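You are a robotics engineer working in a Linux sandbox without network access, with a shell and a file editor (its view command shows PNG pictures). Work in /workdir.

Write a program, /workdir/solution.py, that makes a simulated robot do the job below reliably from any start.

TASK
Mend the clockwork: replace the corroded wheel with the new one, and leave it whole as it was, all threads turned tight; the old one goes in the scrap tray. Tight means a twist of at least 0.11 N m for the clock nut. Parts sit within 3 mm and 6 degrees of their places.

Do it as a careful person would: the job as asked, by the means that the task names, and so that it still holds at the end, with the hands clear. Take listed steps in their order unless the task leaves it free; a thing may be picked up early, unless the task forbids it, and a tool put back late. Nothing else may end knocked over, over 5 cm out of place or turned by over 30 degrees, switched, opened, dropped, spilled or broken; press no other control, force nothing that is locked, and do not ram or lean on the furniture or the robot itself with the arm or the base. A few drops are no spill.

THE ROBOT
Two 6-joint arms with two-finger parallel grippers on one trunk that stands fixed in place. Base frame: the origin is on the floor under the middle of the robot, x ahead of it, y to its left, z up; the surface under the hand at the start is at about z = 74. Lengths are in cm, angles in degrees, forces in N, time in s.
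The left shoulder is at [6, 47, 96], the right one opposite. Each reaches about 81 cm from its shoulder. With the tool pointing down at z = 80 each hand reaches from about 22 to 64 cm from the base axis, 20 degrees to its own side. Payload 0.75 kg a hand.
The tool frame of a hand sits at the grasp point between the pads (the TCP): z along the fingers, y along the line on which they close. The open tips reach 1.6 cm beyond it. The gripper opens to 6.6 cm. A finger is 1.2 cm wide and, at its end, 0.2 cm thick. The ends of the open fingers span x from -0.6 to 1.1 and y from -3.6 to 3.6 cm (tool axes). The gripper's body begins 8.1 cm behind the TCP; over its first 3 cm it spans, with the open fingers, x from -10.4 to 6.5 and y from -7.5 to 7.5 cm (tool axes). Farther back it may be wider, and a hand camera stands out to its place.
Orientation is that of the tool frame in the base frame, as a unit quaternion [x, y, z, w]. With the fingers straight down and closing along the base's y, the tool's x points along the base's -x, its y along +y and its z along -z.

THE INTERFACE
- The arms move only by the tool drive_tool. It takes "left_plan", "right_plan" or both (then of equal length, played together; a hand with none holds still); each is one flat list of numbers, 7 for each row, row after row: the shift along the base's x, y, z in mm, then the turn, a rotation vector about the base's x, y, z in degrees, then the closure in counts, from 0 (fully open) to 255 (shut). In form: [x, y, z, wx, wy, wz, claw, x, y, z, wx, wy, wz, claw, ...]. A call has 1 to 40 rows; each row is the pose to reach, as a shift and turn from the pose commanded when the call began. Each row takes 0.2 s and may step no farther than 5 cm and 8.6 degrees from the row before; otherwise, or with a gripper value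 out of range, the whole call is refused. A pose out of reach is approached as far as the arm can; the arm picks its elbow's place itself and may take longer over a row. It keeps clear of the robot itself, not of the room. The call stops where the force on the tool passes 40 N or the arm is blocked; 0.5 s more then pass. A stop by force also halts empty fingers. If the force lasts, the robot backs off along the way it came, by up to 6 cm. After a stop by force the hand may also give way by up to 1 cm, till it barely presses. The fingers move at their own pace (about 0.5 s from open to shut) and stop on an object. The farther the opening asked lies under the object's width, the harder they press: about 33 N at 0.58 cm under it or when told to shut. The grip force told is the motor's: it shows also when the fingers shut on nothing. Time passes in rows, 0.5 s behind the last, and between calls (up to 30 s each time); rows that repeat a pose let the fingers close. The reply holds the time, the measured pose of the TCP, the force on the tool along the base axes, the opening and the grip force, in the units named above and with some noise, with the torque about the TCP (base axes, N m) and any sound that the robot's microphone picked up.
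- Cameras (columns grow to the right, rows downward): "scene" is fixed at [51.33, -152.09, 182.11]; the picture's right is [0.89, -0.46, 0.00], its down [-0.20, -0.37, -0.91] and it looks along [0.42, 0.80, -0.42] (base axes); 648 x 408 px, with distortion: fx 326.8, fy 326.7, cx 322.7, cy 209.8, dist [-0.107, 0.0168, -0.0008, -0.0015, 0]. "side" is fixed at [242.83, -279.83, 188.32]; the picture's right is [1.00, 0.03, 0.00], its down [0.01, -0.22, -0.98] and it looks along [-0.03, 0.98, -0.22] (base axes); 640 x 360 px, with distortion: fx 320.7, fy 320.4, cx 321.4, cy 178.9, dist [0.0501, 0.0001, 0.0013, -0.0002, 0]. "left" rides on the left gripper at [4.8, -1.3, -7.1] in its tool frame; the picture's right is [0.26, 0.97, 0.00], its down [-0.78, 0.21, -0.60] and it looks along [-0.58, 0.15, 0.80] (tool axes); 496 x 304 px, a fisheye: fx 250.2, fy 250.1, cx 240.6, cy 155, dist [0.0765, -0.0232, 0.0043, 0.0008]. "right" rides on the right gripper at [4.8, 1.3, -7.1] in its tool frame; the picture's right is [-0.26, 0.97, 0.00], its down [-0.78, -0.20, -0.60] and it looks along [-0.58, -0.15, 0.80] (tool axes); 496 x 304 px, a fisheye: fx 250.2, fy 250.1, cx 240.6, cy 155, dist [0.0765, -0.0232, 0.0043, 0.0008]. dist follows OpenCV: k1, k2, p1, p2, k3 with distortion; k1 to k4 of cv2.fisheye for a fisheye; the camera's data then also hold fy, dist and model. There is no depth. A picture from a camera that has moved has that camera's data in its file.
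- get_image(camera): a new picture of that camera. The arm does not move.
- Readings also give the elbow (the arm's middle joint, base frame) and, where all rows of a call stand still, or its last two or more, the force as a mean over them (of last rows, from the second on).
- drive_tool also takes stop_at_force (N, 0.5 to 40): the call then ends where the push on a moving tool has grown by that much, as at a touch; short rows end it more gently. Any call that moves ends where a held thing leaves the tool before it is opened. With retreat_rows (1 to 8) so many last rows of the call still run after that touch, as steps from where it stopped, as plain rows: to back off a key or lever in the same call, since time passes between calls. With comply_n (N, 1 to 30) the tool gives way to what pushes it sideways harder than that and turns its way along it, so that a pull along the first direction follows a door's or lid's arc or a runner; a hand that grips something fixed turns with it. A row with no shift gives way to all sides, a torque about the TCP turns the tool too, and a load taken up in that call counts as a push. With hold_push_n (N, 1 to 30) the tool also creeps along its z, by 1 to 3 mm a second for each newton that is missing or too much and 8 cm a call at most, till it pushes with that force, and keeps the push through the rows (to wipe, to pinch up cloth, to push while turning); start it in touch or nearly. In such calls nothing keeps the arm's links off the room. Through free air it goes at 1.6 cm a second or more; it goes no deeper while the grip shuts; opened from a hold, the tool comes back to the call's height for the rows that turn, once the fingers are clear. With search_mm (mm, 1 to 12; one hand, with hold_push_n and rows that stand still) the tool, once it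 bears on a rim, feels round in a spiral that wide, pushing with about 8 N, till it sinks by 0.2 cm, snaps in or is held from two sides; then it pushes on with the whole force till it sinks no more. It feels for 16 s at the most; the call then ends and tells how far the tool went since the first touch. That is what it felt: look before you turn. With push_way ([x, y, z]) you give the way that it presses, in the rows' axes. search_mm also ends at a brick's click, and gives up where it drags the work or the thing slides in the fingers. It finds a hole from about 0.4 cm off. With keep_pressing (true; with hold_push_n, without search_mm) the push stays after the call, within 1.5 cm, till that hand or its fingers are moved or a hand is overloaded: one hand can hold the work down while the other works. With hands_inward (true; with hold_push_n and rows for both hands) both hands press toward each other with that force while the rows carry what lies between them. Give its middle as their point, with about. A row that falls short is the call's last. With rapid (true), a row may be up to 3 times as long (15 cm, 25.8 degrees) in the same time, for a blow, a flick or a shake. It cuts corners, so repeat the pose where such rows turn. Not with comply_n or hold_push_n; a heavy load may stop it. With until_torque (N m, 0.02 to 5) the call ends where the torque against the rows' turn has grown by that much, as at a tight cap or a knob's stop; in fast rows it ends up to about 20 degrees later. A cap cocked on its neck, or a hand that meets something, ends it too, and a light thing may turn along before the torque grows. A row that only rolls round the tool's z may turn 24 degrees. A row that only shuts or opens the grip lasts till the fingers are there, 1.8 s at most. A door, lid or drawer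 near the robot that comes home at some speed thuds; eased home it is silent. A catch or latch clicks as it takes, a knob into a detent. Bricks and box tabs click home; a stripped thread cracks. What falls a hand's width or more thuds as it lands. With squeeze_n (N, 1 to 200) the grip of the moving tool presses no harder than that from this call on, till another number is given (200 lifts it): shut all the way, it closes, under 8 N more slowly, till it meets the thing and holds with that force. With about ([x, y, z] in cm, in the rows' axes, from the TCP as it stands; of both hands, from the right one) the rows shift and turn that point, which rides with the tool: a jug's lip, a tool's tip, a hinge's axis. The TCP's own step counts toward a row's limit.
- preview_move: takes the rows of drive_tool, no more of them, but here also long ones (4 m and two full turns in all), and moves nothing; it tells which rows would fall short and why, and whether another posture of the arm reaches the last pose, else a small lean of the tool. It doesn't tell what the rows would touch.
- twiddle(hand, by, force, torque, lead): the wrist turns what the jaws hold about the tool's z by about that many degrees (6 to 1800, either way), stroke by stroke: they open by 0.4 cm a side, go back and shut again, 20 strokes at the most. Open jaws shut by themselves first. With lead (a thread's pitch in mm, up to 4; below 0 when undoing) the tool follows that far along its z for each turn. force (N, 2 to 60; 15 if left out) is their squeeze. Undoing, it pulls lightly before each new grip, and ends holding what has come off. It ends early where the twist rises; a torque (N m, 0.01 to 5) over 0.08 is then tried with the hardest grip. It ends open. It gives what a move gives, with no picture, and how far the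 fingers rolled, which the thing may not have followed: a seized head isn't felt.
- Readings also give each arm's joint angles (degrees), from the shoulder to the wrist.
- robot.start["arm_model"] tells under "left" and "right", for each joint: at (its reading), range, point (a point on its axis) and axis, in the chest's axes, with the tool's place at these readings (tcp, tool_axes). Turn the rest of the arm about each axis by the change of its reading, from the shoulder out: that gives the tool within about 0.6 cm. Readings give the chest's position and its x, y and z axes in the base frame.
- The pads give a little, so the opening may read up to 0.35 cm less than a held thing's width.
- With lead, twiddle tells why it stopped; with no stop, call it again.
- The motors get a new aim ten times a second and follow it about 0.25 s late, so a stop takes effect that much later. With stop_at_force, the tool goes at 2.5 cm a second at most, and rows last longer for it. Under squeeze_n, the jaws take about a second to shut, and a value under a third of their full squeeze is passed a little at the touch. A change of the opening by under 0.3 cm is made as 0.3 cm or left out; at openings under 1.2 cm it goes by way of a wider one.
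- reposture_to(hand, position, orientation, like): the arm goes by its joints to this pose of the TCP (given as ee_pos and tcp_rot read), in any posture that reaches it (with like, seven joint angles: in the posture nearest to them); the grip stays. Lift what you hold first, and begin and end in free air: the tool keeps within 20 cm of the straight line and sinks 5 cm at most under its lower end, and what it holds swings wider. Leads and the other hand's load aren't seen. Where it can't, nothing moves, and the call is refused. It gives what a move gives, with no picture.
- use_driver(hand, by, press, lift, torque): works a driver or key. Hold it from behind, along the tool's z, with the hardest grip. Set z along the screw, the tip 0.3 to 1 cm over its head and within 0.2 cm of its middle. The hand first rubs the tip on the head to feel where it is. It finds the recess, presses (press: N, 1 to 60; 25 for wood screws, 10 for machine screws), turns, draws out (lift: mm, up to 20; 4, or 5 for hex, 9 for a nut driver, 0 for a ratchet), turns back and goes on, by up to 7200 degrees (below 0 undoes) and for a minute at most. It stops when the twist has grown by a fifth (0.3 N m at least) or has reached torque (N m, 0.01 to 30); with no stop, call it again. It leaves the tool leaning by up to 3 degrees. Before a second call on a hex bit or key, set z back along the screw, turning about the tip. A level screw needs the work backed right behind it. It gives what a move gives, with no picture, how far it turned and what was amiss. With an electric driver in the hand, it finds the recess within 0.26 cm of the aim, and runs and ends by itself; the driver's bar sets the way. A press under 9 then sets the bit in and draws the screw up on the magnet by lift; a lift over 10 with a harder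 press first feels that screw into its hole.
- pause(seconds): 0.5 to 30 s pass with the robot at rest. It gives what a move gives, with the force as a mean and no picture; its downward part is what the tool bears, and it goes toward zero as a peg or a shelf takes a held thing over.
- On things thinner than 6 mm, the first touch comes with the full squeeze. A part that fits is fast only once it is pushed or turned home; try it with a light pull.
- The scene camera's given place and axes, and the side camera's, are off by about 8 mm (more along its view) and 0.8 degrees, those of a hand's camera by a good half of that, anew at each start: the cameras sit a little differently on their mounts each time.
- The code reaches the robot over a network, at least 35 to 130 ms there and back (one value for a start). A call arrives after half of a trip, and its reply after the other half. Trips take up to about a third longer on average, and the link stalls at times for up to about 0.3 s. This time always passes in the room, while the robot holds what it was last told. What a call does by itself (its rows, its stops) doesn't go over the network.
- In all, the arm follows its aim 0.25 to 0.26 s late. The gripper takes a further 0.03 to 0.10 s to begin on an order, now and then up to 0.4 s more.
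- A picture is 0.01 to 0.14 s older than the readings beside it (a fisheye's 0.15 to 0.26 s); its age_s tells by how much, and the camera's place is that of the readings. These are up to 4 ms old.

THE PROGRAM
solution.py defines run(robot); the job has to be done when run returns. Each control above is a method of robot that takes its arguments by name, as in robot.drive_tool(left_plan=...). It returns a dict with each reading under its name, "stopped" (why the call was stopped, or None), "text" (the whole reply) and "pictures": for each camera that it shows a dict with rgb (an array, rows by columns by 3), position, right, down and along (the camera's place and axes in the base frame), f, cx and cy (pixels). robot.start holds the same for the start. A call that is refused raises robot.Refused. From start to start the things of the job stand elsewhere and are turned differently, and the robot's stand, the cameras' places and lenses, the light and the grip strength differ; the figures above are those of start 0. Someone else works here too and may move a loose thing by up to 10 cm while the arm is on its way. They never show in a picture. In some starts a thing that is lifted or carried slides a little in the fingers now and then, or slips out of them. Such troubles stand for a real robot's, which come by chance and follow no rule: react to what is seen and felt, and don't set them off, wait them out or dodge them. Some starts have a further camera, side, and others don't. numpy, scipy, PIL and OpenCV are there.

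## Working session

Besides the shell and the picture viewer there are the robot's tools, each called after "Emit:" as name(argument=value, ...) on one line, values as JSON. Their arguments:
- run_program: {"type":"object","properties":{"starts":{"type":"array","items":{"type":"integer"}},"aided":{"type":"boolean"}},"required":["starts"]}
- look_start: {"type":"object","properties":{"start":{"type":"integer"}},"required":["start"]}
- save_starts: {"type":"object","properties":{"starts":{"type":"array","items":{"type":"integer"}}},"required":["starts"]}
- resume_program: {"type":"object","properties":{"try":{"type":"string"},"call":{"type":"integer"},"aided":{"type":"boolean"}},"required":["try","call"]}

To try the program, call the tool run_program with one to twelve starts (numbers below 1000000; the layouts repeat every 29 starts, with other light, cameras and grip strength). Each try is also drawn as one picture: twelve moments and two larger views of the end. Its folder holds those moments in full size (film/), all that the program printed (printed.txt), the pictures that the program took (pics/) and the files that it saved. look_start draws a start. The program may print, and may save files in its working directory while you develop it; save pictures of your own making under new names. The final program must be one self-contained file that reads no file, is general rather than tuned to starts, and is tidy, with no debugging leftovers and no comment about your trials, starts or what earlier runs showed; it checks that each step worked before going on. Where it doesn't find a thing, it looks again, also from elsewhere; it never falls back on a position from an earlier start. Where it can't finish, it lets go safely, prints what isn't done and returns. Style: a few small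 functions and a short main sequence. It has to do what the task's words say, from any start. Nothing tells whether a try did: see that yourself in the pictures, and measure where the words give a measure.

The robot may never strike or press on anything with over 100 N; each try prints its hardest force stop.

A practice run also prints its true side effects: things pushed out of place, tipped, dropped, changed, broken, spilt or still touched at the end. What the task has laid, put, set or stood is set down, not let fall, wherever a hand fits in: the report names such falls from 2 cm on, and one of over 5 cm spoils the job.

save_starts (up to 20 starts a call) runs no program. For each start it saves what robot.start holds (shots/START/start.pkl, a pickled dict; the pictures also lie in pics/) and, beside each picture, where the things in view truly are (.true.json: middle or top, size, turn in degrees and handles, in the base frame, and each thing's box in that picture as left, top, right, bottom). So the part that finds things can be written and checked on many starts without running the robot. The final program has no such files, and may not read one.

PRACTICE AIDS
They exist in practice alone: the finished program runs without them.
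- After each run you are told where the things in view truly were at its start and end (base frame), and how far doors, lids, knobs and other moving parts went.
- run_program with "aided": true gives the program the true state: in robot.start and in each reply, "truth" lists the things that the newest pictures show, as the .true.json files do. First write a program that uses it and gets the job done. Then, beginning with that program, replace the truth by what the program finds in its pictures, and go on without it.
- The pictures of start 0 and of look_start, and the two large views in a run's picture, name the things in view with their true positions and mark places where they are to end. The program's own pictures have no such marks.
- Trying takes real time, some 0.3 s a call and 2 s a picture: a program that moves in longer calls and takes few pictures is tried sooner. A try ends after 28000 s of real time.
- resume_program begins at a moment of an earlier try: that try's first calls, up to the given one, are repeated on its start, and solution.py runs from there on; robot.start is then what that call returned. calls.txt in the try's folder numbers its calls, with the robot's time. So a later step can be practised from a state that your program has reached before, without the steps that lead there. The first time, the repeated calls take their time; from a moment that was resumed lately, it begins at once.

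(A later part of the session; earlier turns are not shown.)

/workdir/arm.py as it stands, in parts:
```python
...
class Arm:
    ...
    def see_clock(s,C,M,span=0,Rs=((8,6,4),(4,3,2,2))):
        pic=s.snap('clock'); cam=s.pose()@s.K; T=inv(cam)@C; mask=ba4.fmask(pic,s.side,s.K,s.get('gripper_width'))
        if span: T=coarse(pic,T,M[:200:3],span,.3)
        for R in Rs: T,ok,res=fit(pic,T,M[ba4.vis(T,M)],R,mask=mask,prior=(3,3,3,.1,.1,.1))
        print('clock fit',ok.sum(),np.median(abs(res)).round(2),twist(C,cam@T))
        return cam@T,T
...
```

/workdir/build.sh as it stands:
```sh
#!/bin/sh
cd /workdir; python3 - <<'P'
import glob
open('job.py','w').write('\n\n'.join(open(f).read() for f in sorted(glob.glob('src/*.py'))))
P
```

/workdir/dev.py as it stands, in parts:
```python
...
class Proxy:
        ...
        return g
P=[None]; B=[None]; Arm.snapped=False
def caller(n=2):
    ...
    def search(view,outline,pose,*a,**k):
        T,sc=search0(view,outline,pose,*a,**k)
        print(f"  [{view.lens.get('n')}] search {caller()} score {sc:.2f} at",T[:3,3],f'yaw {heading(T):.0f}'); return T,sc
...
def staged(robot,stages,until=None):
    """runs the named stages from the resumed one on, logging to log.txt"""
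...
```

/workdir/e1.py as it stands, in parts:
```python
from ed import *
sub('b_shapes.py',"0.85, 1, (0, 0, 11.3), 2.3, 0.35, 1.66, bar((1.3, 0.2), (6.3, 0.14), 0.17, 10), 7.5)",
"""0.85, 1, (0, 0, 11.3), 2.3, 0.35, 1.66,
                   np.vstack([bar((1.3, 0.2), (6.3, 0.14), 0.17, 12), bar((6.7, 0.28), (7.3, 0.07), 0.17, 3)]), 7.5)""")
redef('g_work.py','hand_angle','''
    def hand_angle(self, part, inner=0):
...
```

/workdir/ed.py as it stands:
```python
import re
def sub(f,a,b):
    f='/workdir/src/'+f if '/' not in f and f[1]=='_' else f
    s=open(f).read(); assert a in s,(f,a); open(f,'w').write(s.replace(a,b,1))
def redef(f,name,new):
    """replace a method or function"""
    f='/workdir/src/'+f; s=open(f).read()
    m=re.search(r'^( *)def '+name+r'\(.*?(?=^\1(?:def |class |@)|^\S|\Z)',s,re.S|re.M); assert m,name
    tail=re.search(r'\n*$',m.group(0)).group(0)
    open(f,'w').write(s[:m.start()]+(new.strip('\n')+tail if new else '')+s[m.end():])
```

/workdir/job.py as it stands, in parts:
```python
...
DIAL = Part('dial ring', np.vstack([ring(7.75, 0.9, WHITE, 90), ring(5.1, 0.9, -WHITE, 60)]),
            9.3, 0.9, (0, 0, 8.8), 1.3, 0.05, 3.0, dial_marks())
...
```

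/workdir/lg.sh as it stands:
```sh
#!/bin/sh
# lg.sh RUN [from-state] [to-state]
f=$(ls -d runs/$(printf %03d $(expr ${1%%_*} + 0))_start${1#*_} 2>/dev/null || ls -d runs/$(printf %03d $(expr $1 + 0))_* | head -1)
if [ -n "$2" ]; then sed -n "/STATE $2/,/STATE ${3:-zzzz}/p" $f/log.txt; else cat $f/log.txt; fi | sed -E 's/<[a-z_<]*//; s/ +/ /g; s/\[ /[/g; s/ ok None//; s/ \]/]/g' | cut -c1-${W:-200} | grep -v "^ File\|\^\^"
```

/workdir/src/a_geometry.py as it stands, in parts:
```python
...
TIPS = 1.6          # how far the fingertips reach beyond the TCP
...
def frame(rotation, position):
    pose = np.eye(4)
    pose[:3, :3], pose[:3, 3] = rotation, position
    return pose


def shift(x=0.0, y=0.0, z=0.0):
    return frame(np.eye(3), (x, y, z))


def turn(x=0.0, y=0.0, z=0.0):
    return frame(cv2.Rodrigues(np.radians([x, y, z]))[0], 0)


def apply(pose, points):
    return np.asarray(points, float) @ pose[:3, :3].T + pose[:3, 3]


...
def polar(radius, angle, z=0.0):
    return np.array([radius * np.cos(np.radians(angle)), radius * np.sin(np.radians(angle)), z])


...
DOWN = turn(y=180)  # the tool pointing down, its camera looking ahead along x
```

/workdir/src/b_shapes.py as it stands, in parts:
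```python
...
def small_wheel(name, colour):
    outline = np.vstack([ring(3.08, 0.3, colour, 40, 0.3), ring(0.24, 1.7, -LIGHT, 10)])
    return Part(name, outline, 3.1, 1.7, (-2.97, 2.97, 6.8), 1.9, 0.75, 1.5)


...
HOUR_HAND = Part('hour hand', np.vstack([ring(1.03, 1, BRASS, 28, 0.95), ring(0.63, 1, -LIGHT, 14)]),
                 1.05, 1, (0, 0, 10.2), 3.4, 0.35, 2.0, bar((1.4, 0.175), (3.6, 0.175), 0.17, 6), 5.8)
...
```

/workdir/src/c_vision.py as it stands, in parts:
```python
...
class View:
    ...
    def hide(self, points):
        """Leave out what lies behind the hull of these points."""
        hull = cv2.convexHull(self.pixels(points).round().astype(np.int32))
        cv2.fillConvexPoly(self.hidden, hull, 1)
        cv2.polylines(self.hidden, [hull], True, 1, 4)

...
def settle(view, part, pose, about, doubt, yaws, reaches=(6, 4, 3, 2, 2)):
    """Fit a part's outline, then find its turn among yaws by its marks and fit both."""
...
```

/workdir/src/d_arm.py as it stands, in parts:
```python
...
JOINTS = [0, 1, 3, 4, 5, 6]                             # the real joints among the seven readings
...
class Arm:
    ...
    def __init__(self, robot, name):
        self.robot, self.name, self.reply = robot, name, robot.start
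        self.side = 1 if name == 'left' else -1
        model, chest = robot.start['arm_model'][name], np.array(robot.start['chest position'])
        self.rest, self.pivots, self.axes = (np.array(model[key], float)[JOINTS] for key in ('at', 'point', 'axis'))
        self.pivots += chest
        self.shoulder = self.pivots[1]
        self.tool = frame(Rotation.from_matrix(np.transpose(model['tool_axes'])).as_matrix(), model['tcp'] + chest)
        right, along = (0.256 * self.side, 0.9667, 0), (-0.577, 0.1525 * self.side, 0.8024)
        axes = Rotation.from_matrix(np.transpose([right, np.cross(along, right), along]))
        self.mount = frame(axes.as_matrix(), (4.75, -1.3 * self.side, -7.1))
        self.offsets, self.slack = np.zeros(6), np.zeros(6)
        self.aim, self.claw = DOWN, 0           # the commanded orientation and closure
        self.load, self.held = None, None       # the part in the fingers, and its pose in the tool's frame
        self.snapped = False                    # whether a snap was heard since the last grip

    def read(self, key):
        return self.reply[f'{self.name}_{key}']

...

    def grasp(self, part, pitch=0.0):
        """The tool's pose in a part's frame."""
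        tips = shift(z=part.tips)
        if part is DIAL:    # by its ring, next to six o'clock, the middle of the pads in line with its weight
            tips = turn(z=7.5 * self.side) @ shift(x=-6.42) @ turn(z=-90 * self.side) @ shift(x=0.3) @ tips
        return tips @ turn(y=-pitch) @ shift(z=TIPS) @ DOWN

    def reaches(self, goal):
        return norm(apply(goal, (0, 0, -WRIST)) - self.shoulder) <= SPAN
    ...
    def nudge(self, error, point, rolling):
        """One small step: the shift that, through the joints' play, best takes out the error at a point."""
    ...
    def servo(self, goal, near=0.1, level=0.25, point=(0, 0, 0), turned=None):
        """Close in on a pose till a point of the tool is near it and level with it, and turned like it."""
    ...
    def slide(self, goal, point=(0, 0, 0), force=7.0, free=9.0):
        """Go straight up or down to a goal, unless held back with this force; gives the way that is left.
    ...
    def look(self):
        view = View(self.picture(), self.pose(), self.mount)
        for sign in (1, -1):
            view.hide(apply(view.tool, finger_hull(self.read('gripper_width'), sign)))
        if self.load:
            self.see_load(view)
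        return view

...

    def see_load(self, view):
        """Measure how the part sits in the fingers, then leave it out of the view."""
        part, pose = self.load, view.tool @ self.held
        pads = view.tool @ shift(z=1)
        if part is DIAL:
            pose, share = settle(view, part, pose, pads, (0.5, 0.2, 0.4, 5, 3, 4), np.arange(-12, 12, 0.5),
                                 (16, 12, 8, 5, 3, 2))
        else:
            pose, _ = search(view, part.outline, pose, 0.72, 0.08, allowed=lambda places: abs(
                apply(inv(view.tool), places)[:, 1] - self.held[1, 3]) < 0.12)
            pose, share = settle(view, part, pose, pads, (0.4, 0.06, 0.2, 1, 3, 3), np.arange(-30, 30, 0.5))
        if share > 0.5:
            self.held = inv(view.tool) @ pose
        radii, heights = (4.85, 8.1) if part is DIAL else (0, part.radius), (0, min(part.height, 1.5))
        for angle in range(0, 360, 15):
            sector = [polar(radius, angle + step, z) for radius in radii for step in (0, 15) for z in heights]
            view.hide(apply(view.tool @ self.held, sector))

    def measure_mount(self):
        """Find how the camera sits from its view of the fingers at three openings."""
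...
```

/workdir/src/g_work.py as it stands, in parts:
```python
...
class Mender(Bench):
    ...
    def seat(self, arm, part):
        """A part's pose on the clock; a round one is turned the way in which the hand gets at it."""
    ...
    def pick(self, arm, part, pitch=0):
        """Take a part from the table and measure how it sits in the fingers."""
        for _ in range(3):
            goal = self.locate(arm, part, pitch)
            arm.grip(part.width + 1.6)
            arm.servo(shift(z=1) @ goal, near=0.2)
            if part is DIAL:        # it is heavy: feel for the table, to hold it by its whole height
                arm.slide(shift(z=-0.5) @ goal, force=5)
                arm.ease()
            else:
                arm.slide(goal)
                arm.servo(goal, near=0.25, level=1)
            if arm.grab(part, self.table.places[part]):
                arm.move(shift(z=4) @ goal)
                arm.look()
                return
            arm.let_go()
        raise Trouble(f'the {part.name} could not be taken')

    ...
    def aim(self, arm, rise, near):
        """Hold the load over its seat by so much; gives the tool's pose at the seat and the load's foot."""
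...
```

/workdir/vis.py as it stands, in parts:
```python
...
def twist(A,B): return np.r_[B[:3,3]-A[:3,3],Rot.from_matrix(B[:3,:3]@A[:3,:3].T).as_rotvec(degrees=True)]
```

```bash
cd /workdir && python3 - <<'P'
from ed import *
sub('d_arm.py',"""        self.pivots += chest
""","""        self.signs = np.array([-self.side, 1, 1, -self.side, 1, -self.side])    # to count both arms' joints alike
        self.rest, self.pivots, self.axes = self.rest * self.signs, self.pivots + chest, self.axes * self.signs[:, None]
""")
sub('d_arm.py',"float)[JOINTS]\n\n    def reading","float)[JOINTS] * self.signs\n\n    def reading")
redef('d_arm.py','grasp','''
    def grasp(self, part, pitch=0.0):
        """The tool's pose in a part's frame."""
        tips = shift(z=part.tips) @ turn(y=-pitch) @ shift(x=PADS, z=TIPS) @ DOWN
        if part is DIAL:    # by its ring, next to six o'clock
            return turn(z=7.5 * self.side) @ shift(x=-6.42) @ turn(z=-90 * self.side) @ tips
        return tips
''')
sub('a_geometry.py',"TIGHT =","PADS = 0.27         # where the middle of the pads lies along the tool's x\nTIGHT =")
P
./build.sh; W=260 ./lg.sh 44_9 on_clock_nut | grep -v "servo\|truth" | head -40; W=260 ./lg.sh 44_14 on_dial_ring | grep -v "servo\|search" | head -50
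```

```text
=== STATE on_clock_nut t=1167.6 calls 1124
 roll -165 -> q6 -165.5 at [46.54 -7.55 91.98] F [-7.4, -5.5, -1.4] T [0.0, -0.01, -0.04] 3.52
 grip stroke 2.08 26.0 N at [46.81 -7.86 88.94] F [1.0, -0.3, 2.3]
 roll 330 -> q6 165.6 at [46.81 -7.82 88.73] F [-0.2, -1.4, 7.2] T [0.06, 0.09, 0.07] 2.08
 roll -331 -> q6 -164.5 at [46.11 -7.55 88.4] F [-3.2, -2.7, 0.0] T [-0.03, 0.02, -0.02] 3.49
 grip stroke 2.06 26.1 N at [46.78 -7.85 88.85] F [-5.5, -6.1, 0.1]
 roll 330 -> q6 165.1 at [46.83 -7.8 88.78] F [3.3, 1.9, 2.3] T [-0.09, 0.11, 0.08] 1.99
 roll -330 -> q6 -164.6 at [46.4 -7.33 89.63] F [-6.4, -5.4, -1.3] T [0.03, -0.06, -0.06] 3.4
 grip stroke 2.04 25.9 N at [46.77 -7.87 88.17] F [1.3, 3.2, 0.3]
 roll 330 -> q6 164.4 at [46.81 -7.83 88.12] F [5.1, 6.2, 4.2] T [-0.16, 0.04, 0.12] 1.99
 roll -329 -> q6 -164.2 at [46.72 -7.93 88.55] F [-6.5, -5.9, -0.9] T [-0.01, -0.09, -0.07] 3.4
 grip stroke 2.01 25.6 N at [46.91 -7.8 88.67] F [4.5, 5.7, 0.8]
 roll 329 -> q6 164.5 at [46.86 -7.74 88.69] F [2.4, 2.0, 0.5] T [0.14, -0.06, 0.06] 1.99
 roll -330 -> q6 -164.2 at [46.54 -7.75 89.3] F [-6.1, -4.8, -1.1] T [-0.02, -0.04, -0.07] 3.4
 grip stroke 2.02 26.3 N at [46.85 -7.83 88.51] F [0.0, 0.9, 1.5]
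 roll 330 -> q6 164.2 at [46.87 -7.72 88.37] F [-3.2, -2.1, 0.9] T [-0.2, 0.07, 0.08] 1.99
 roll -329 -> q6 -164.4 at [46.95 -7.88 88.54] F [-5.4, -4.0, -0.1] T [-0.01, -0.08, -0.05] 3.4
 grip stroke 2.01 26.2 N at [46.93 -7.78 88.53] F [-4.0, -5.1, -0.2]
 roll 329 -> q6 165.0 at [46.89 -7.71 88.44] F [2.6, 3.0, 6.8] T [-0.16, 0.05, 0.02] 1.99
 roll -330 -> q6 -164.0 at [46.54 -7.39 88.41] F [-7.9, -6.7, -1.3] T [0.04, -0.06, -0.05] 3.4
 grip stroke 2.01 25.4 N at [46.88 -7.8 88.42] F [3.9, 3.5, 0.8]
 >> drive_tool stopped in row 15 (right hand): the held thing left the tool; the commanded pose is now the measured one
 roll 330 -> q6 121.2 at [45.81 -6.74 88.65] F [2.1, 1.7, 0.9] T [-0.02, 0.05, -0.05] 0.0
=== STATE tight t=1280.7 calls 1191
 [93] fit see_clock share 0.96 at [46.85 -7.89 73.96] yaw -54.3 tilt 0.1 moved [0.01 -0.07 -0.04 0.05 0.07 -0.07]
 [93] search hand_angle score 1.00 at [46.86 -7.9 85.26] yaw -63
 [93] fit hand_angle share 0.86 at [46.86 -7.9 85.26] yaw -62.2 tilt 0.2 moved [-0. 0. -0. 0.1 0.05 0.63]
 slide set_minute_hand 4 calls left -0.22 err [0.39 -0.64 -0.22 1.58 -2.32 -0.55] z/F 0.00/-1 0.17/-0 0.51/-1 0.88/-1
 [94] fit see_clock share 0.96 at [46.78 -7.9 73.95] yaw -54.4 tilt 0.1 moved [-0.06 -0.02 -0.05 0.07 0.09 -0.08]
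 [94] search hand_angle score 1.00 at [46.8 -7.92 85.25] yaw -54
 [94] fit hand_angle share 0.79 at [46.8 -7.92 85.24] yaw -54.0 tilt 0.2 moved [-0. 0. -0. 0.09 0.07 -0.04]
=== STATE set_minute t=1307.9 calls 1214
=== STATE rest t=1314.9 calls 1217
=== STATE on_dial_ring t=748.3 calls 616
 truth dial ring [41.8, -1.9, 83.2] yaw 2 tilt 0 z [82.8, 83.7]
 [54] fit settle share 0.90 at [45.99 -36.07 74.04] yaw -0.1 tilt 0.0 moved [-0. 0.08 0.01 0. 0. 0.]
 [54] fit settle share 0.89 at [45.98 -36.07 74.05] yaw -0.0 tilt 0.0 moved [-0. 0. 0.01 -0. 0. 0.02]
 slide pick 5 calls left -0.10 err [0.23 0.04 0.1 0.45 -0.59 -0.04] z/F 0.00/1 -0.29/1 -0.45/1 -0.70/2 -0.89/-1
 grip grab 1.94 32.5 N at [45.71 -36.14 75.85] F [3.7, 0.5, 2.0]
 truth hour hand [47.9, -36.6, 78.8] yaw -1 tilt 1 z [78.3, 79.3]
 [55] fit settle share 1.00 at [46.41 -36.02 78.2] yaw 0.2 tilt 0.7 moved [0.05 0.02 -0.08 0.04 -0.14 0.26]
 [55] fit settle share 0.98 at [46.41 -36.02 78.2] yaw -0.1 tilt 0.8 moved [0. -0. -0. 0.04 -0.01 1.18]
 truth hour hand [43.5, -1.8, 89.4] yaw 2 tilt 2 z [88.8, 90.0]
 [56] fit settle share 0.67 at [41.42 -1.19 89.03] yaw 2.2 tilt 1.1 moved [-0.05 -0.01 -0.04 -0.05 0.01 -0.06]
 [56] fit settle share 0.74 at [41.42 -1.19 89.02] yaw 2.7 tilt 1.1 moved [0. -0. -0.01 0.01 0.01 0.48]
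 [56] fit see_clock share 0.89 at [41.56 -1.3 74.22] yaw 2.3 tilt 0.0 moved [0.22 -0.01 0.22 0.02 -0. -0.03]
 truth hour hand [43.5, -1.9, 88.9] yaw 2 tilt 2 z [88.3, 89.5]
 [57] fit settle share 0.74 at [41.6 -1.36 88.37] yaw 2.4 tilt 1.8 moved [0. -0.01 -0.01 -0.1 -0.03 -0.08]
 [57] fit settle share 0.80 at [41.6 -1.36 88.37] yaw 2.4 tilt 1.9 moved [0.01 -0. -0.01 -0.02 0.09 0.58]
 [57] fit see_clock share 0.92 at [41.51 -1.36 73.94] yaw 2.5 tilt 0.0 moved [-0.05 -0.05 -0.06 -0.02 0.04 0.18]
 slide mount 19 calls left 0.95 err [-0.14 0.01 -0.95 -1.79 1.57 -0.9] z/F 0.00/0 -0.54/0 -0.52/-2 -0.62/1 -1.26/0 -1.30/1 -1.53/1 -1.70/0 -1.88/0 -2.12/0 -2.71/1 -2.72/-0 -2.78/0 -3.06/1 -3.22/0 -3.34/2 -3.49/5 -3.54/6 -3.54/7
 truth hour hand [43.5, -1.7, 84.9] yaw 4 tilt 12 z [83.7, 86.1]
 [58] fit settle share 0.50 at [41.69 -1.37 84.75] yaw 3.4 tilt 1.8 moved [-0.1 -0.01 -0.03 -0.06 1.06 0.01]
 [58] fit settle share 0.47 at [41.7 -1.38 84.73] yaw 6.5 tilt 1.7 moved [0.02 -0. -0.02 -0.05 0.87 -0.94]
 [58] fit see_clock share 0.83 at [41.52 -1.43 73.92] yaw 2.7 tilt 0.1 moved [0.01 -0.07 -0.08 -0.01 0.05 0.17]
GAPS [0.13 0.06 0.68]
 slide mount 14 calls left 0.06 err [0.07 -0.39 0.06 -1.33 0.99 -0.37] z/F 0.00/4 -0.20/-1 -0.20/-1 -0.20/-3 -0.06/-6 1.59/-2 1.76/-1 2.01/-1 2.26/-1 2.56/-2 2.84/-1 3.03/-2 3.18/-2 3.52/-1
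 truth hour wheel [41.1, -1.9, 83.3] yaw 0 tilt 0 z [81.5, 85.1]
 truth hour hand [43.7, -1.4, 88.4] yaw 1 tilt 12 z [87.2, 89.6]
 [59] fit settle share 0.52 at [41.83 -0.96 88.15] yaw 2.9 tilt 1.4 moved [0.01 0. -0.11 0.01 1.36 0.03]
 [59] fit settle share 0.59 at [41.84 -0.96 88.11] yaw 0.4 tilt 2.1 moved [0.03 -0.01 -0.02 -0.05 1.28 0.49]
 [59] fit see_clock share 0.88 at [41.5 -1.41 73.92] yaw 2.5 tilt 0.0 moved [-0.02 0.02 -0.08 -0. 0.03 -0.17]
 truth hour hand [43.4, -1.9, 88.8] yaw 3 tilt 10 z [87.7, 89.8]
 [60] fit settle share 0.66 at [41.63 -1.48 88.4] yaw 2.0 tilt 1.4 moved [-0.02 -0. -0.03 -0.15 1.77 0.01]
 [60] fit settle share 0.77 at [41.62 -1.48 88.39] yaw 3.7 tilt 3.5 moved [0.04 -0.01 0.03 -0.17 2.11 0.67]
 [60] fit see_clock share 0.89 at [41.49 -1.42 73.93] yaw 2.2 tilt 0.0 moved [-0.01 -0.01 -0.07 -0.03 0.01 -0.27]
 slide mount 20 calls left 0.93 err [-0.2 -0.1 -0.93 -1.41 1.07 0.08] z/F 0.00/0 -0.38/-0 -0.43/-0 -0.63/1 -0.80/0 -1.03/0 -1.07/-0 -1.27/1 -1.40/0 -1.56/0 -1.67/1 -1.92/0 -2.02/1 -2.19/1 -2.38/0 -2.52/2 -2.74/1 -2.81/2 -3.06/2 -3.11/10
 truth hour hand [43.5, -1.8, 85.3] yaw 1 tilt 5 z [84.5, 86.1]
 [61] fit settle share 0.62 at [41.77 -1.34 84.74] yaw 1.9 tilt 1.6 moved [0.03 -0.01 0.01 -0.15 2.12 -0.23]
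 [61] fit settle share 0.61 at [41.71 -1.32 84.78] yaw 1.5 tilt 2.5 moved [-0.03 -0.02 0.06 -0.25 1.25 2.13]
 [61] fit see_clock share 0.90 at [41.49 -1.41 73.91] yaw 2.6 tilt 0.1 moved [-0. 0.01 -0.09 -0.03 0.04 0.37]
GAPS [0.22 0.07 0.66]
 slide mount 24 calls left 0.01 err [-0.12 0.11 0.01 0.42 -0.22 -0.55] z/F 0.00/2 -0.02/-1 -0.01/-2 0.20/-1 0.18/-1 0.47/-1 0.67/-2 0.91/-1 1.16/-1 1.39/-2 1.48/-2 1.70/-2 1.89/-2 1.91/-2 2.12/-3 2.30/-2 2.61/-2 2.65/-2 2.88/-2 3.13/-2 3.34/-3 3.58/-4 3.58/-2 
 truth hour wheel [41.1, -1.9, 83.3] yaw 1 tilt 0 z [81.5, 85.1]
 truth hour hand [43.4, -1.9, 88.9] yaw 3 tilt 5 z [88.1, 89.7]
 [62] fit settle share 1.00 at [41.54 -1.53 88.44] yaw 2.2 tilt 4.8 moved [-0.07 0. 0.12 -0.05 1.11 0.17]
 [62] fit settle share 0.95 at [41.49 -1.52 88.49] yaw 3.2 tilt 5.6 moved [-0.04 0. 0.06 0.01 0.81 0.42]
 [62] fit see_clock share 0.91 at [41.49 -1.42 73.92] yaw 2.5 tilt 0.1 moved [0. -0.01 -0.08 -0.03 0.06 -0.1]
 truth hour hand [43.3, -1.9, 88.8] yaw 2 tilt 1 z [88.3, 89.3]
 [63] fit settle share 1.00 at [41.37 -1.49 88.27] yaw 2.7 tilt 0.9 moved [-0.05 0.01 0.05 0.13 0.23 0.19]
 [63] fit settle share 0.95 at [41.35 -1.48 88.29] yaw 2.1 tilt 1.0 moved [-0.02 -0.01 0.02 0.08 0.33 0.91]
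 [63] fit see_clock share 0.90 at [41.44 -1.37 73.97] yaw 2.5 tilt 0.0 moved [-0.05 0.05 -0.03 -0.02 0.05 0.03]
 slide mount 17 calls left 1.24 err [-0.03 -0.2 -1.24 -2.49 1.25 0.4] z/F 0.00/-0 -0.22/1 -0.46/0 -0.55/1 -0.75/0 -0.98/0 -0.96/1 -1.11/1 -1.38/1 -1.47/1 -1.61/0 -1.81/2 -1.97/2 -2.25/2 -2.25/1 -2.58/3 -2.59/8
```

```bash
cd /workdir && python3 - <<'P'
from ed import *
sub('g_work.py',"if part is DIAL:        # it is heavy: feel for the table, to hold it by its whole height","if part.height <= 1:    # feel for the table, to hold a low part by its whole height")
sub('b_shapes.py',"1.9, 0.75, 1.5)","1.9, 0.6, 1.5)")
redef('d_arm.py','see_load','''
    def see_load(self, view):
        """Measure how the part sits in the fingers, then leave it out of the view."""
        part, pose = self.load, view.tool @ self.held
        pads = view.tool @ shift(x=PADS, z=1)
        if part is DIAL:
            pose, share = settle(view, part, pose, pads, (0.5, 0.2, 0.4, 5, 3, 4), np.arange(-12, 12, 0.5),
                                 (16, 12, 8, 5, 3, 2))
        else:
            pose, _ = search(view, part.outline, pose, 0.72, 0.08,
                             allowed=lambda places: abs(apply(inv(view.tool), places)[:, 1]) < 0.12)
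            pose, share = settle(view, part, pose, pads, (0.4, 0.06, 0.2, 1, 3, 3), np.arange(-30, 30, 0.5))
        if share > 0.5:
            self.held = inv(view.tool) @ pose
        radii, heights = (4.85, 8.1) if part is DIAL else (0, part.radius), (0, min(part.height, 1.5))
        for angle in range(0, 360, 15):
            sector = [polar(radius, angle + step, z) for radius in radii for step in (0, 15) for z in heights]
            view.hide(apply(view.tool @ self.held, sector))
''')
P
./build.sh
cat > x1.py <<'P'
import sys; sys.path.insert(0,'/workdir')
from dev import *
def gap(b,arm):
    T=inv(b.seat(arm,arm.load))@arm.pose()@arm.held
    return np.r_[T[:3,3],twist(np.eye(4),T)[3:]]
def feel(arm,goal,point):
    g0=arm.error(goal,point)[2]; out=[]
    for count in range(24):
        error=arm.error(shift(*polar(0.08+0.008*count,137.5*count))@goal,point)
        e=arm.error(goal,point)
        out.append(f"({e[0]:.2f},{e[1]:.2f},{e[2]-g0:.2f}/{arm.read('ft_force')[2]:.0f})")
        if error[2]-g0>0.25: break
        error[2]=np.clip(0.04*(arm.read('ft_force')[2]-5),-0.12,0.12)
        arm.nudge(error*(1,1,1,0,0,1),point,True)
    print('FEEL',count,' '.join(out))
def trial(b):
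    arm=b.worker; part=HOUR_HAND
    b.pick(arm,part)
    print('HELD',twist(DOWN,inv(arm.held)))
    b.aim(arm,15-part.seat[2],0.3); b.see_clock(arm)
    b.aim(arm,part.entry+0.6,0.12); b.see_clock(arm)
    for k in range(8):
        foot=arm.held[:3,3]; goal=b.seat(arm,part)@inv(arm.held)
        arm.slide(shift(z=1.45)@goal,foot,force=25 if k else 5)
        b.see_clock(arm); print('HELD',twist(DOWN,inv(arm.held)))
        foot=arm.held[:3,3]; goal=b.seat(arm,part)@inv(arm.held)
        off=shift(*polar(0.0 if k<3 else 0.13,137.5*k))
        arm.servo(off@shift(z=1.3)@goal,0.05,0.2,foot,1.0)
        left=arm.slide(off@shift(z=0.3)@goal,foot,force=4.5)
        print('TRIAL',k,'gap',gap(b,arm))
        if left>0.3:
            feel(arm,goal,foot)
            arm.slide(shift(z=0.3)@goal,foot,force=4.5,free=0)
        b.see_clock(arm); print('AFTER',gap(b,arm),'HELD',twist(DOWN,inv(arm.held)),arm.snapped)
def run(robot): staged(robot,[('on_dial_ring',None),('x',trial)])
P
cp x1.py solution.py
```

```text
(no output)
```

Emit:
resume_program(try="044_start14", call=616, aided=true)

```text
start 14: the program ran to its end; ended at 748 s after 1 calls; force stops 0; side effects: none; picture: runs/045_start14/film.png
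truly, at the start (base frame, cm): clock movement middle [41.1, -1.9, 80.8], turned -89.0 degrees; hour wheel middle [41.1, -1.9, 83.3], turned -89.0 degrees; new wheel middle [50.9, 19.9, 74.9], turned -102.0 degrees; dial ring middle [41.8, -1.9, 83.2], turned -89.0 degrees; minute hand middle [44.4, -1.8, 85.8], turned -89.0 degrees; hour hand middle [43.4, -1.9, 84.7], turned -89.0 degrees; clock nut middle [41.1, -1.9, 87.1], turned -89.0 degrees; corroded wheel middle [38.0, 1.0, 81.7], turned -89.0 degrees; scrap tray top [43.7, -24.1, 74.4], turned -33.0 degrees; scrap tray middle [43.7, -24.1, 75.2], turned -33.0 degrees
truly, at the end (base frame, cm): clock movement middle [41.1, -1.9, 80.8], turned -89.0 degrees; hour wheel middle [41.1, -1.9, 83.3], turned -92.0 degrees; new wheel middle [38.0, 1.0, 81.7], turned -84.0 degrees; dial ring middle [41.8, -1.9, 83.2], turned -88.0 degrees; minute hand middle [31.1, -22.3, 74.5], turned -12.0 degrees; hour hand middle [47.5, -36.6, 74.5], turned -91.0 degrees; corroded wheel middle [43.8, -23.9, 75.3], turned 165.0 degrees; scrap tray top [43.7, -24.1, 74.4], turned -33.0 degrees; scrap tray middle [43.7, -24.1, 75.2], turned -33.0 degrees; leaflet middle [74.1, 9.5, 87.3], turned 90.0 degrees
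done on_dial_ring AttributeError("'Arm' object has no attribute 'signs'") calls 1 pics 1 real 1
```

```bash
cd /workdir && sed -i 's/Arm.snapped=False/Arm.snapped=False; Arm.signs=np.ones(6)/' dev.py
```

```text
(no output)
```

Emit:
resume_program(try="044_start14", call=616, aided=true)

```text
start 14: the program ran to its end; ended at 983 s after 285 calls; force stops 0; side effects: hour hand is still touched; picture: runs/046_start14/film.png
truly, at the start (base frame, cm): clock movement middle [41.1, -1.9, 80.8], turned -89.0 degrees; hour wheel middle [41.1, -1.9, 83.3], turned -89.0 degrees; new wheel middle [50.9, 19.9, 74.9], turned -102.0 degrees; dial ring middle [41.8, -1.9, 83.2], turned -89.0 degrees; minute hand middle [44.4, -1.8, 85.8], turned -89.0 degrees; hour hand middle [43.4, -1.9, 84.7], turned -89.0 degrees; clock nut middle [41.1, -1.9, 87.1], turned -89.0 degrees; corroded wheel middle [38.0, 1.0, 81.7], turned -89.0 degrees; scrap tray top [43.7, -24.1, 74.4], turned -33.0 degrees; scrap tray middle [43.7, -24.1, 75.2], turned -33.0 degrees
truly, at the end (base frame, cm): clock movement middle [41.1, -1.9, 80.8], turned -89.0 degrees; hour wheel middle [41.1, -1.9, 83.3], turned -100.0 degrees; new wheel middle [38.0, 1.0, 81.7], turned -84.0 degrees; dial ring middle [41.8, -1.9, 83.2], turned -88.0 degrees; minute hand middle [31.1, -22.3, 74.5], turned -12.0 degrees; hour hand middle [43.5, -1.8, 84.8], turned -88.0 degrees; clock nut middle [44.2, -47.6, 74.7], turned -28.0 degrees; corroded wheel middle [43.8, -23.9, 75.3], turned 165.0 degrees; scrap tray top [43.7, -24.1, 74.4], turned -33.0 degrees; scrap tray middle [43.7, -24.1, 75.2], turned -33.0 degrees; leaflet middle [74.1, 9.5, 87.3], turned 90.0 degrees
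done x  calls 285 pics 20 real 403
```

```bash
cd /workdir; W=600 ./lg.sh 46 | grep -v "search\|fit settle" | head -120
```

```text
resumed /workdir/runs/044_start14/state_on_dial_ring.pkl
 truth clock movement [41.1, -1.9, 80.8] yaw 1 tilt 0 z [74.0, 87.6]
 truth hour wheel [41.1, -1.9, 83.3] yaw -2 tilt 0 z [81.5, 85.1]
 truth new wheel [38.0, 1.0, 81.7] yaw 6 tilt 0 z [80.8, 82.5]
 truth dial ring [41.8, -1.9, 83.2] yaw 2 tilt 0 z [82.8, 83.7]
 truth minute hand [31.1, -22.3, 74.5] yaw 78 tilt 0 z [74.0, 75.0]
 truth hour hand [47.5, -36.6, 74.5] yaw -1 tilt 0 z [74.0, 75.0]
 truth clock nut [44.2, -47.6, 74.7] yaw 62 tilt 0 z [74.0, 75.5]
 truth corroded wheel [43.8, -23.9, 75.3] yaw 255 tilt 0 z [74.4, 76.1]
 truth scrap tray [43.7, -24.1, 75.2] yaw 57 tilt 0 z [74.0, 76.4]
 servo pick 1 calls err [0.09 0.01 -0.07 0.22 -0.25 0.68]
 slide pick 6 calls left 0.01 err [0.12 0.1 -0.01 0.34 -0.02 -0.25] z/F 0.00/3 -0.32/1 -0.50/0 -0.68/-0 -0.93/1 -1.27/1
 grip grab 1.98 32.3 N at [46.21 -36.16 75.57] F [-2.9, -0.6, 1.2]
 truth hour hand [47.9, -36.5, 79.3] yaw 0 tilt 1 z [78.8, 79.9]
HELD [0.19 -0.03 1.65 -0.3 0.63 -0.72]
 servo aim 1 calls err [0.02 -0.21 0.11 0.72 -0.31 0.05]
 truth hour hand [43.1, -1.6, 89.3] yaw 1 tilt 1 z [88.7, 89.8]
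 [2] fit see_clock share 0.89 at [41.39 -1.33 73.91] yaw 2.7 tilt 0.1 moved [0.06 -0.03 -0.09 -0.04 0.06 0.32]
 servo aim 2 calls err [0.03 -0.04 -0.14 0.76 -1.01 -0.01]
 truth hour hand [43.2, -1.7, 88.8] yaw 2 tilt 1 z [88.2, 89.3]
 [3] fit see_clock share 0.88 at [41.43 -1.3 73.93] yaw 2.6 tilt 0.0 moved [0.04 0.02 -0.07 0. 0.03 -0.11]
 slide 10 calls left -0.43 err [-0.1 0.19 0.43 1.04 -2.38 0.09] z/F 0.00/-0 -0.21/1 -0.63/0 -1.02/1 -1.07/1 -1.42/0 -1.52/2 -1.74/1 -2.20/-1 -3.00/1
 truth hour hand [43.5, -2.0, 85.6] yaw 2 tilt 1 z [85.1, 86.2]
 [4] fit see_clock share 0.81 at [41.6 -1.53 73.79] yaw 2.6 tilt 0.1 moved [0.17 -0.22 -0.21 -0. 0.06 0.05]
HELD [0.19 -0.04 1.64 -0.38 -0.15 0.03]
 servo 1 calls err [-0.01 0.01 0.14 0.95 -1.34 -0.05]
 slide 2 calls left 0.78 err [-0.02 0. -0.78 0.6 -1. -0.06] z/F 0.00/3 -0.01/5
TRIAL 0 gap [0.01 -0. 1.08 -0.55 1.03 0.05]
FEEL 23 (-0.02,0.00,0.00/5) (-0.02,-0.01,-0.01/4) (-0.01,0.01,-0.01/7) (-0.01,0.00,-0.01/6) (-0.03,-0.01,0.00/7) (-0.00,0.02,-0.00/6) (0.01,0.01,-0.00/2) (0.03,0.03,-0.00/5) (0.02,0.02,-0.00/8) (-0.02,-0.03,-0.01/8) (-0.02,-0.01,-0.01/3) (-0.02,-0.02,-0.01/5) (-0.03,-0.01,0.00/10) (-0.03,-0.01,0.01/9) (-0.02,-0.02,-0.00/4) (0.00,0.00,-0.00/6) (0.01,0.02,0.01/9) (-0.01,-0.02,-0.00/12) (-0.00,-0.02,0.00/6) (-0.01,-0.02,0.00/5) (-0.03,-0.05,0.00/6) (0.26,0.03,-0.02/0) (0.08,-0.00,0.01/-0) (0.18,-0.14,0.26/-1)
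 slide 4 calls left 0.05 err [0.09 -0.2 -0.05 0.59 -1.12 0.28] z/F 0.00/1 -0.04/2 -0.22/3 -0.45/4
 truth hour hand [43.4, -1.8, 84.8] yaw 2 tilt 2 z [84.1, 85.4]
 [5] fit see_clock share 0.82 at [41.55 -1.42 73.89] yaw 2.6 tilt 0.1 moved [-0.05 0.11 -0.11 -0.01 0.08 -0.06]
AFTER [-0.02 0.09 0.24 -0.62 1.36 0.38] HELD [0.17 -0.04 1.64 -0.29 -0.38 -0.58] False
 slide 5 calls left -0.12 err [-0.09 -0.01 -0.12 0.91 -1.91 0.7] z/F 0.00/-0 0.14/-2 0.42/-1 0.91/-2 1.31/-1
 truth hour wheel [41.1, -1.9, 83.3] yaw -3 tilt 0 z [81.5, 85.1]
 truth hour hand [43.5, -1.9, 86.1] yaw 1 tilt 3 z [85.4, 86.8]
 [6] fit see_clock share 0.87 at [41.52 -1.33 73.97] yaw 2.6 tilt 0.1 moved [-0.03 0.09 -0.03 -0. 0.05 0.01]
HELD [0.15 -0.03 1.68 -0.35 -0.54 -0.01]
 servo 15 calls err [0.06 0.02 -0.17 -0. 0.63 0.6]
 slide 5 calls left 0.57 err [-0.14 0.07 -0.57 -1.04 1.42 0.34] z/F 0.00/-1 -0.44/2 -0.61/4 -0.61/4 -0.61/6
TRIAL 1 gap [0.14 -0.08 0.87 0.97 -1.46 -0.34]
FEEL 23 (-0.14,0.07,0.00/6) (-0.11,0.04,-0.02/5) (-0.10,0.05,-0.02/5) (0.16,-0.00,0.11/2) (0.11,-0.04,0.10/2) (0.08,-0.02,0.11/1) (0.05,-0.03,0.11/4) (0.06,-0.04,0.11/4) (0.06,-0.03,0.11/-0) (0.05,-0.04,0.12/6) (0.14,0.10,0.20/-1) (-0.13,-0.14,-0.21/-1) (-0.13,-0.13,-0.19/0) (0.14,-0.14,-0.13/-0) (-0.02,0.02,0.12/1) (-0.01,0.02,0.11/0) (0.00,0.07,0.11/-1) (-0.17,-0.11,-0.24/-1) (0.20,-0.13,-0.48/-2) (-0.19,0.17,-0.45/-2) (-0.34,-0.23,-1.47/-1) (0.15,-0.30,-1.53/-1) (-0.33,0.08,-1.57/0) (0.32,-0.26,-1.32/0)
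 slide 10 calls left 0.59 err [-0.14 0.25 -0.59 -0.78 0.98 -0.23] z/F 0.00/1 -0.10/2 -0.13/3 -0.12/1 -0.57/1 -0.76/1 -1.01/1 -1.08/1 -1.18/2 -1.18/6
 truth hour hand [43.6, -2.0, 85.7] yaw 3 tilt 2 z [85.1, 86.3]
 [7] fit see_clock share 0.88 at [41.53 -1.4 73.92] yaw 2.5 tilt 0.1 moved [0.01 -0.07 -0.08 -0.01 0.08 -0.07]
AFTER [0.09 -0.18 1.01 0.7 -1.64 0.55] HELD [0.2 -0.04 1.6 -0.31 0.07 -0.26] False
 slide 3 calls left 0.05 err [-0.08 0.03 0.05 -0.55 1.38 -0.07] z/F 0.00/0 0.13/-1 0.38/-1
 truth hour hand [43.6, -1.9, 86.1] yaw 2 tilt 1 z [85.5, 86.6]
 [8] fit see_clock share 0.84 at [41.6 -1.44 73.91] yaw 2.5 tilt 0.1 moved [0.08 -0.03 -0.09 -0.02 0.08 0.02]
HELD [0.18 -0.03 1.64 -0.41 0.17 0.12]
 servo 0 calls err [-0.03 0. -0.06 -0.67 1.47 0.33]
 slide 5 calls left -0.14 err [0.06 -0.06 0.14 -1.24 1.69 -0.38] z/F 0.00/0 -0.43/0 -0.59/0 -0.59/1 -1.02/5
TRIAL 2 gap [-0.06 0.07 0.16 1.17 -1.74 0.38]
 truth hour wheel [41.1, -1.9, 83.3] yaw -4 tilt 0 z [81.5, 85.1]
 truth hour hand [43.5, -1.8, 84.9] yaw 3 tilt 2 z [84.3, 85.5]
 [9] fit see_clock share 0.81 at [41.54 -1.4 73.9] yaw 2.7 tilt 0.0 moved [-0.07 0.03 -0.1 -0.01 0.03 0.23]
AFTER [0.01 0.04 0.19 1.13 -1.89 0.37] HELD [0.19 -0.04 1.63 -0.38 0.35 -0.09] False
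 slide 6 calls left -0.11 err [-0.2 0.09 -0.11 -0.86 1.5 0.12] z/F 0.00/5 0.04/-1 0.36/-2 0.47/-2 1.12/-1 1.39/-1
 truth hour wheel [41.1, -2.0, 83.3] yaw -10 tilt 0 z [81.5, 85.1]
 truth hour hand [43.7, -1.9, 86.2] yaw 2 tilt 1 z [85.7, 86.8]
 [10] fit see_clock share 0.86 at [41.52 -1.4 73.9] yaw 2.6 tilt 0.1 moved [-0.01 0. -0.1 -0.01 0.06 -0.17]
HELD [0.14 -0.02 1.67 -0.48 -0.6 -0.6]
 servo 15 calls err [-0.11 0.09 0.26 -0.35 0.45 -0.]
 slide 4 calls left 0.63 err [-0.11 0.05 -0.63 -0.71 1.13 0.09] z/F 0.00/4 0.00/4 0.01/4 0.01/6
TRIAL 3 gap [0.19 0.05 0.93 0.66 -1.16 -0.09]
FEEL 5 (-0.19,-0.06,0.00/6) (-0.19,-0.05,0.00/7) (-0.10,-0.00,0.00/6) (0.06,0.01,0.14/6) (0.06,-0.01,0.14/2) (0.12,0.04,0.31/1)
 slide 2 calls left 0.05 err [0.09 0.06 -0.05 -1.19 1.69 0.06] z/F 0.00/2 -0.18/2
 truth hour wheel [41.0, -1.9, 83.3] yaw -9 tilt 0 z [81.5, 85.1]
 truth hour hand [43.3, -1.9, 85.1] yaw 2 tilt 1 z [84.5, 85.7]
 [11] fit see_clock share 0.82 at [41.52 -1.42 73.88] yaw 2.6 tilt 0.0 moved [-0. -0.02 -0.12 -0.01 0.03 -0.01]
AFTER [-0.13 -0.02 0.44 1.06 -1.54 -0.04] HELD [0.17 -0.04 1.61 -0.43 -0.77 -0.62] False
 slide 10 calls left -0.24 err [-0.18 -0.04 -0.24 -0.74 0.61 -0.82] z/F 0.00/0 0.02/-1 0.14/-1 0.39/0 0.65/-1 0.66/-2 0.66/-0 0.96/-2 1.00/-1 1.45/-2
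 truth hour hand [43.7, -1.8, 86.3] yaw 3 tilt 0 z [85.8, 86.9]
 [12] fit see_clock share 0.88 at [41.6 -1.46 73.91] yaw 2.5 tilt 0.1 moved [0.08 -0.04 -0.09 -0.01 0.07 -0.11]
HELD [0.15 -0.02 1.65 -0.48 -0.57 -0.28]
 servo 15 calls err [0.04 0.16 0.26 -0.12 0.39 -0.59]
 slide 6 calls left 0.46 err [0.03 0.03 -0.46 -1.64 1.39 0.06] z/F 0.00/-0 -0.23/-0 -0.58/-1 -0.62/-1 -0.63/1 -0.75/5
TRIAL 4 gap [-0.16 -0.05 0.76 1.58 -1.46 -0.05]
FEEL 2 (0.16,0.05,0.00/5) (0.13,0.02,0.04/2) (0.14,0.03,0.53/2)
 slide 5 calls left 0.04 err [0.16 0.03 0.04 -1.52 1.27 -0.06] z/F 0.00/1 0.00/-0 0.00/0 0.05/-1 0.08/-2
 truth hour wheel [41.1, -2.0, 83.3] yaw -9 tilt 0 z [81.5, 85.1]
 truth hour hand [43.4, -1.9, 85.0] yaw 2 tilt 1 z [84.4, 85.6]
 [13] fit see_clock share 0.85 at [41.52 -1.42 73.88] yaw 2.5 tilt 0.1 moved [-0.08 0.04 -0.12 -0.01 0.05 -0.01]
AFTER [-0.11 -0.05 0.36 1.54 -1.24 -0.17] HELD [0.18 -0.04 1.58 -0.56 -0.65 -0.03] False
 slide 3 calls left 0.03 err [-0.05 -0.05 0.03 -1.12 0.97 -0.13] z/F 0.00/-1 0.26/-2 0.53/-1
 truth hour wheel [41.1, -2.0, 83.3] yaw -10 tilt 0 z [81.5, 85.1]
 truth hour hand [43.5, -1.8, 86.0] yaw 3 tilt 1 z [85.5, 86.6]
 [14] fit see_clock share 0.88 at [41.47 -1.38 73.91] yaw 2.6 tilt 0.1 moved [-0.05 0.04 -0.09 -0.02 0.08 0.16]
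HELD [0.19 -0.03 1.6 -0.58 -0.49 -0.09]
 servo 5 calls err [0.03 -0. -0.19 -1.04 1.04 -0.02]
 slide 6 calls left 0.02 err [0.04 -0.08 -0.02 -1.4 1.14 0.42] z/F 0.00/0 -0.25/1 -0.36/1 -0.36/1 -0.36/1 -0.45/1
TRIAL 5 gap [0.07 0.01 0.32 1.34 -1.2 -0.42]
 truth hour wheel [41.1, -1.9, 83.3] yaw -10 tilt 0 z [81.5, 85.1]
 truth hour hand [43.5, -1.8, 85.0] yaw 2 tilt 1 z [84.4, 85.5]
 [15] fit see_clock share 0.81 at [41.54 -1.41 73.89] yaw 2.5 tilt 0.1 moved [0.07 -0.03 -0.11 -0.02 0.06 -0.12]
AFTER [0. 0.04 0.35 1.2 -0.96 0.23] HELD [0.17 -0.04 1.6 -0.44 -0.71 -0.61] False
 slide 7 calls left 0.00 err [0.06 -0.06 0. -0.79 0.44 0.14] z/F 0.00/-1 0.10/-2 0.33/0 0.33/-0 0.85/-2 1.05/-1 1.20/-1
 truth hour wheel [41.1, -1.9, 83.3] yaw -11 tilt 0 z [81.5, 85.1]
 truth hour hand [43.4, -1.8, 86.1] yaw 2 tilt 0 z [85.6, 86.6]
 [16] fit see_clock share 0.84 at [41.47 -1.36 73.9] yaw 2.6 tilt 0.1 moved [-0.07 0.04 -0.1 -0.01 0.08 0.1]
HELD [0.16 -0.03 1.63 -0.37 -0.75 -0.64]
 servo 15 calls err [-0.01 0.07 0.08 -0.48 0.66 -0.02]
 slide 3 calls left 0.64 err [0.03 -0.09 -0.64 -0.82 0.89 -0.49] z/F 0.00/2 0.00/0 -0.04/8
TRIAL 6 gap [-0.06 0.22 0.94 0.78 -0.92 0.49]
FEEL 5 (0.06,-0.22,0.00/8) (0.04,-0.22,-0.00/6) (0.04,-0.22,-0.01/2) (0.05,-0.21,-0.01/6) (0.05,-0.20,-0.01/5) (0.06,0.12,0.36/2)
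 slide 1 calls left 0.06 err [0.03 0.16 -0.06 -1.51 0.88 0.18] z/F 0.00/0
 truth hour wheel [41.1, -2.0, 83.3] yaw -11 tilt 0 z [81.5, 85.1]
 truth hour hand [43.4, -1.9, 85.1] yaw 2 tilt 2 z [84.4, 85.7]
 [17] fit see_clock share 0.77 at [41.53 -1.44 73.87] yaw 2.5 tilt 0.0 moved [0.05 -0.08 -0.13 -0. 0.02 -0.12]
AFTER [-0.11 -0.05 0.44 1.49 -1.03 -0.71] HELD [0.19 -0.04 1.57 -0.38 -0.6 0.01] False
 slide 5 calls left 0.04 err [-0.17 0.06 0.04 -0.59 0.88 -0.06] z/F 0.00/-2 0.34/-1 0.62/-1 0.80/-0 0.99/-0
 truth hour wheel [41.1, -2.0, 83.3] yaw -10 tilt 0 z [81.5, 85.1]
 truth hour hand [43.6, -1.9, 86.0] yaw 3 tilt 1 z [85.4, 86.6]
 [18] fit see_clock share 0.88 at [41.54 -1.4 73.91] yaw 2.6 tilt 0.1 moved [0.01 0.04 -0.09 -0. 0.06 0.16]
HELD [0.23 -0.04 1.54 -0.35 0.22 -0.9]
 servo 3 calls err [0.02 -0.04 -0.12 -0.11 0.03 -0.19]
 slide 2 calls left 0.63 err [-0.04 -0.03 -0.63 -0.45 0.02 0.15] z/F 0.00/1 -0.50/5
TRIAL 7 gap [-0.02 -0.08 0.93 0.45 -0.04 -0.15]
FEEL 12 (0.02,0.08,0.00/5) (0.00,0.06,-0.00/5) (0.00,-0.02,0.01/6) (0.00,-0.05,0.02/7) (0.00,-0.06,0.03/2) (0.01,-0.05,0.03/3) (0.01,-0.05,0.04/7) (0.01,-0.04,0.04/3) (0.03,-0.02,0.05/7) (-0.00,-0.02,0.08/6) (0.01,-0.01,0.08/8) (0.02,-0.03,0.24/1) (0.02,-0.04,0.41/3)
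 slide 1 calls left -0.06 err [0.04 -0.06 0.06 -0.91 0.13 -0.09] z/F 0.00/3
```

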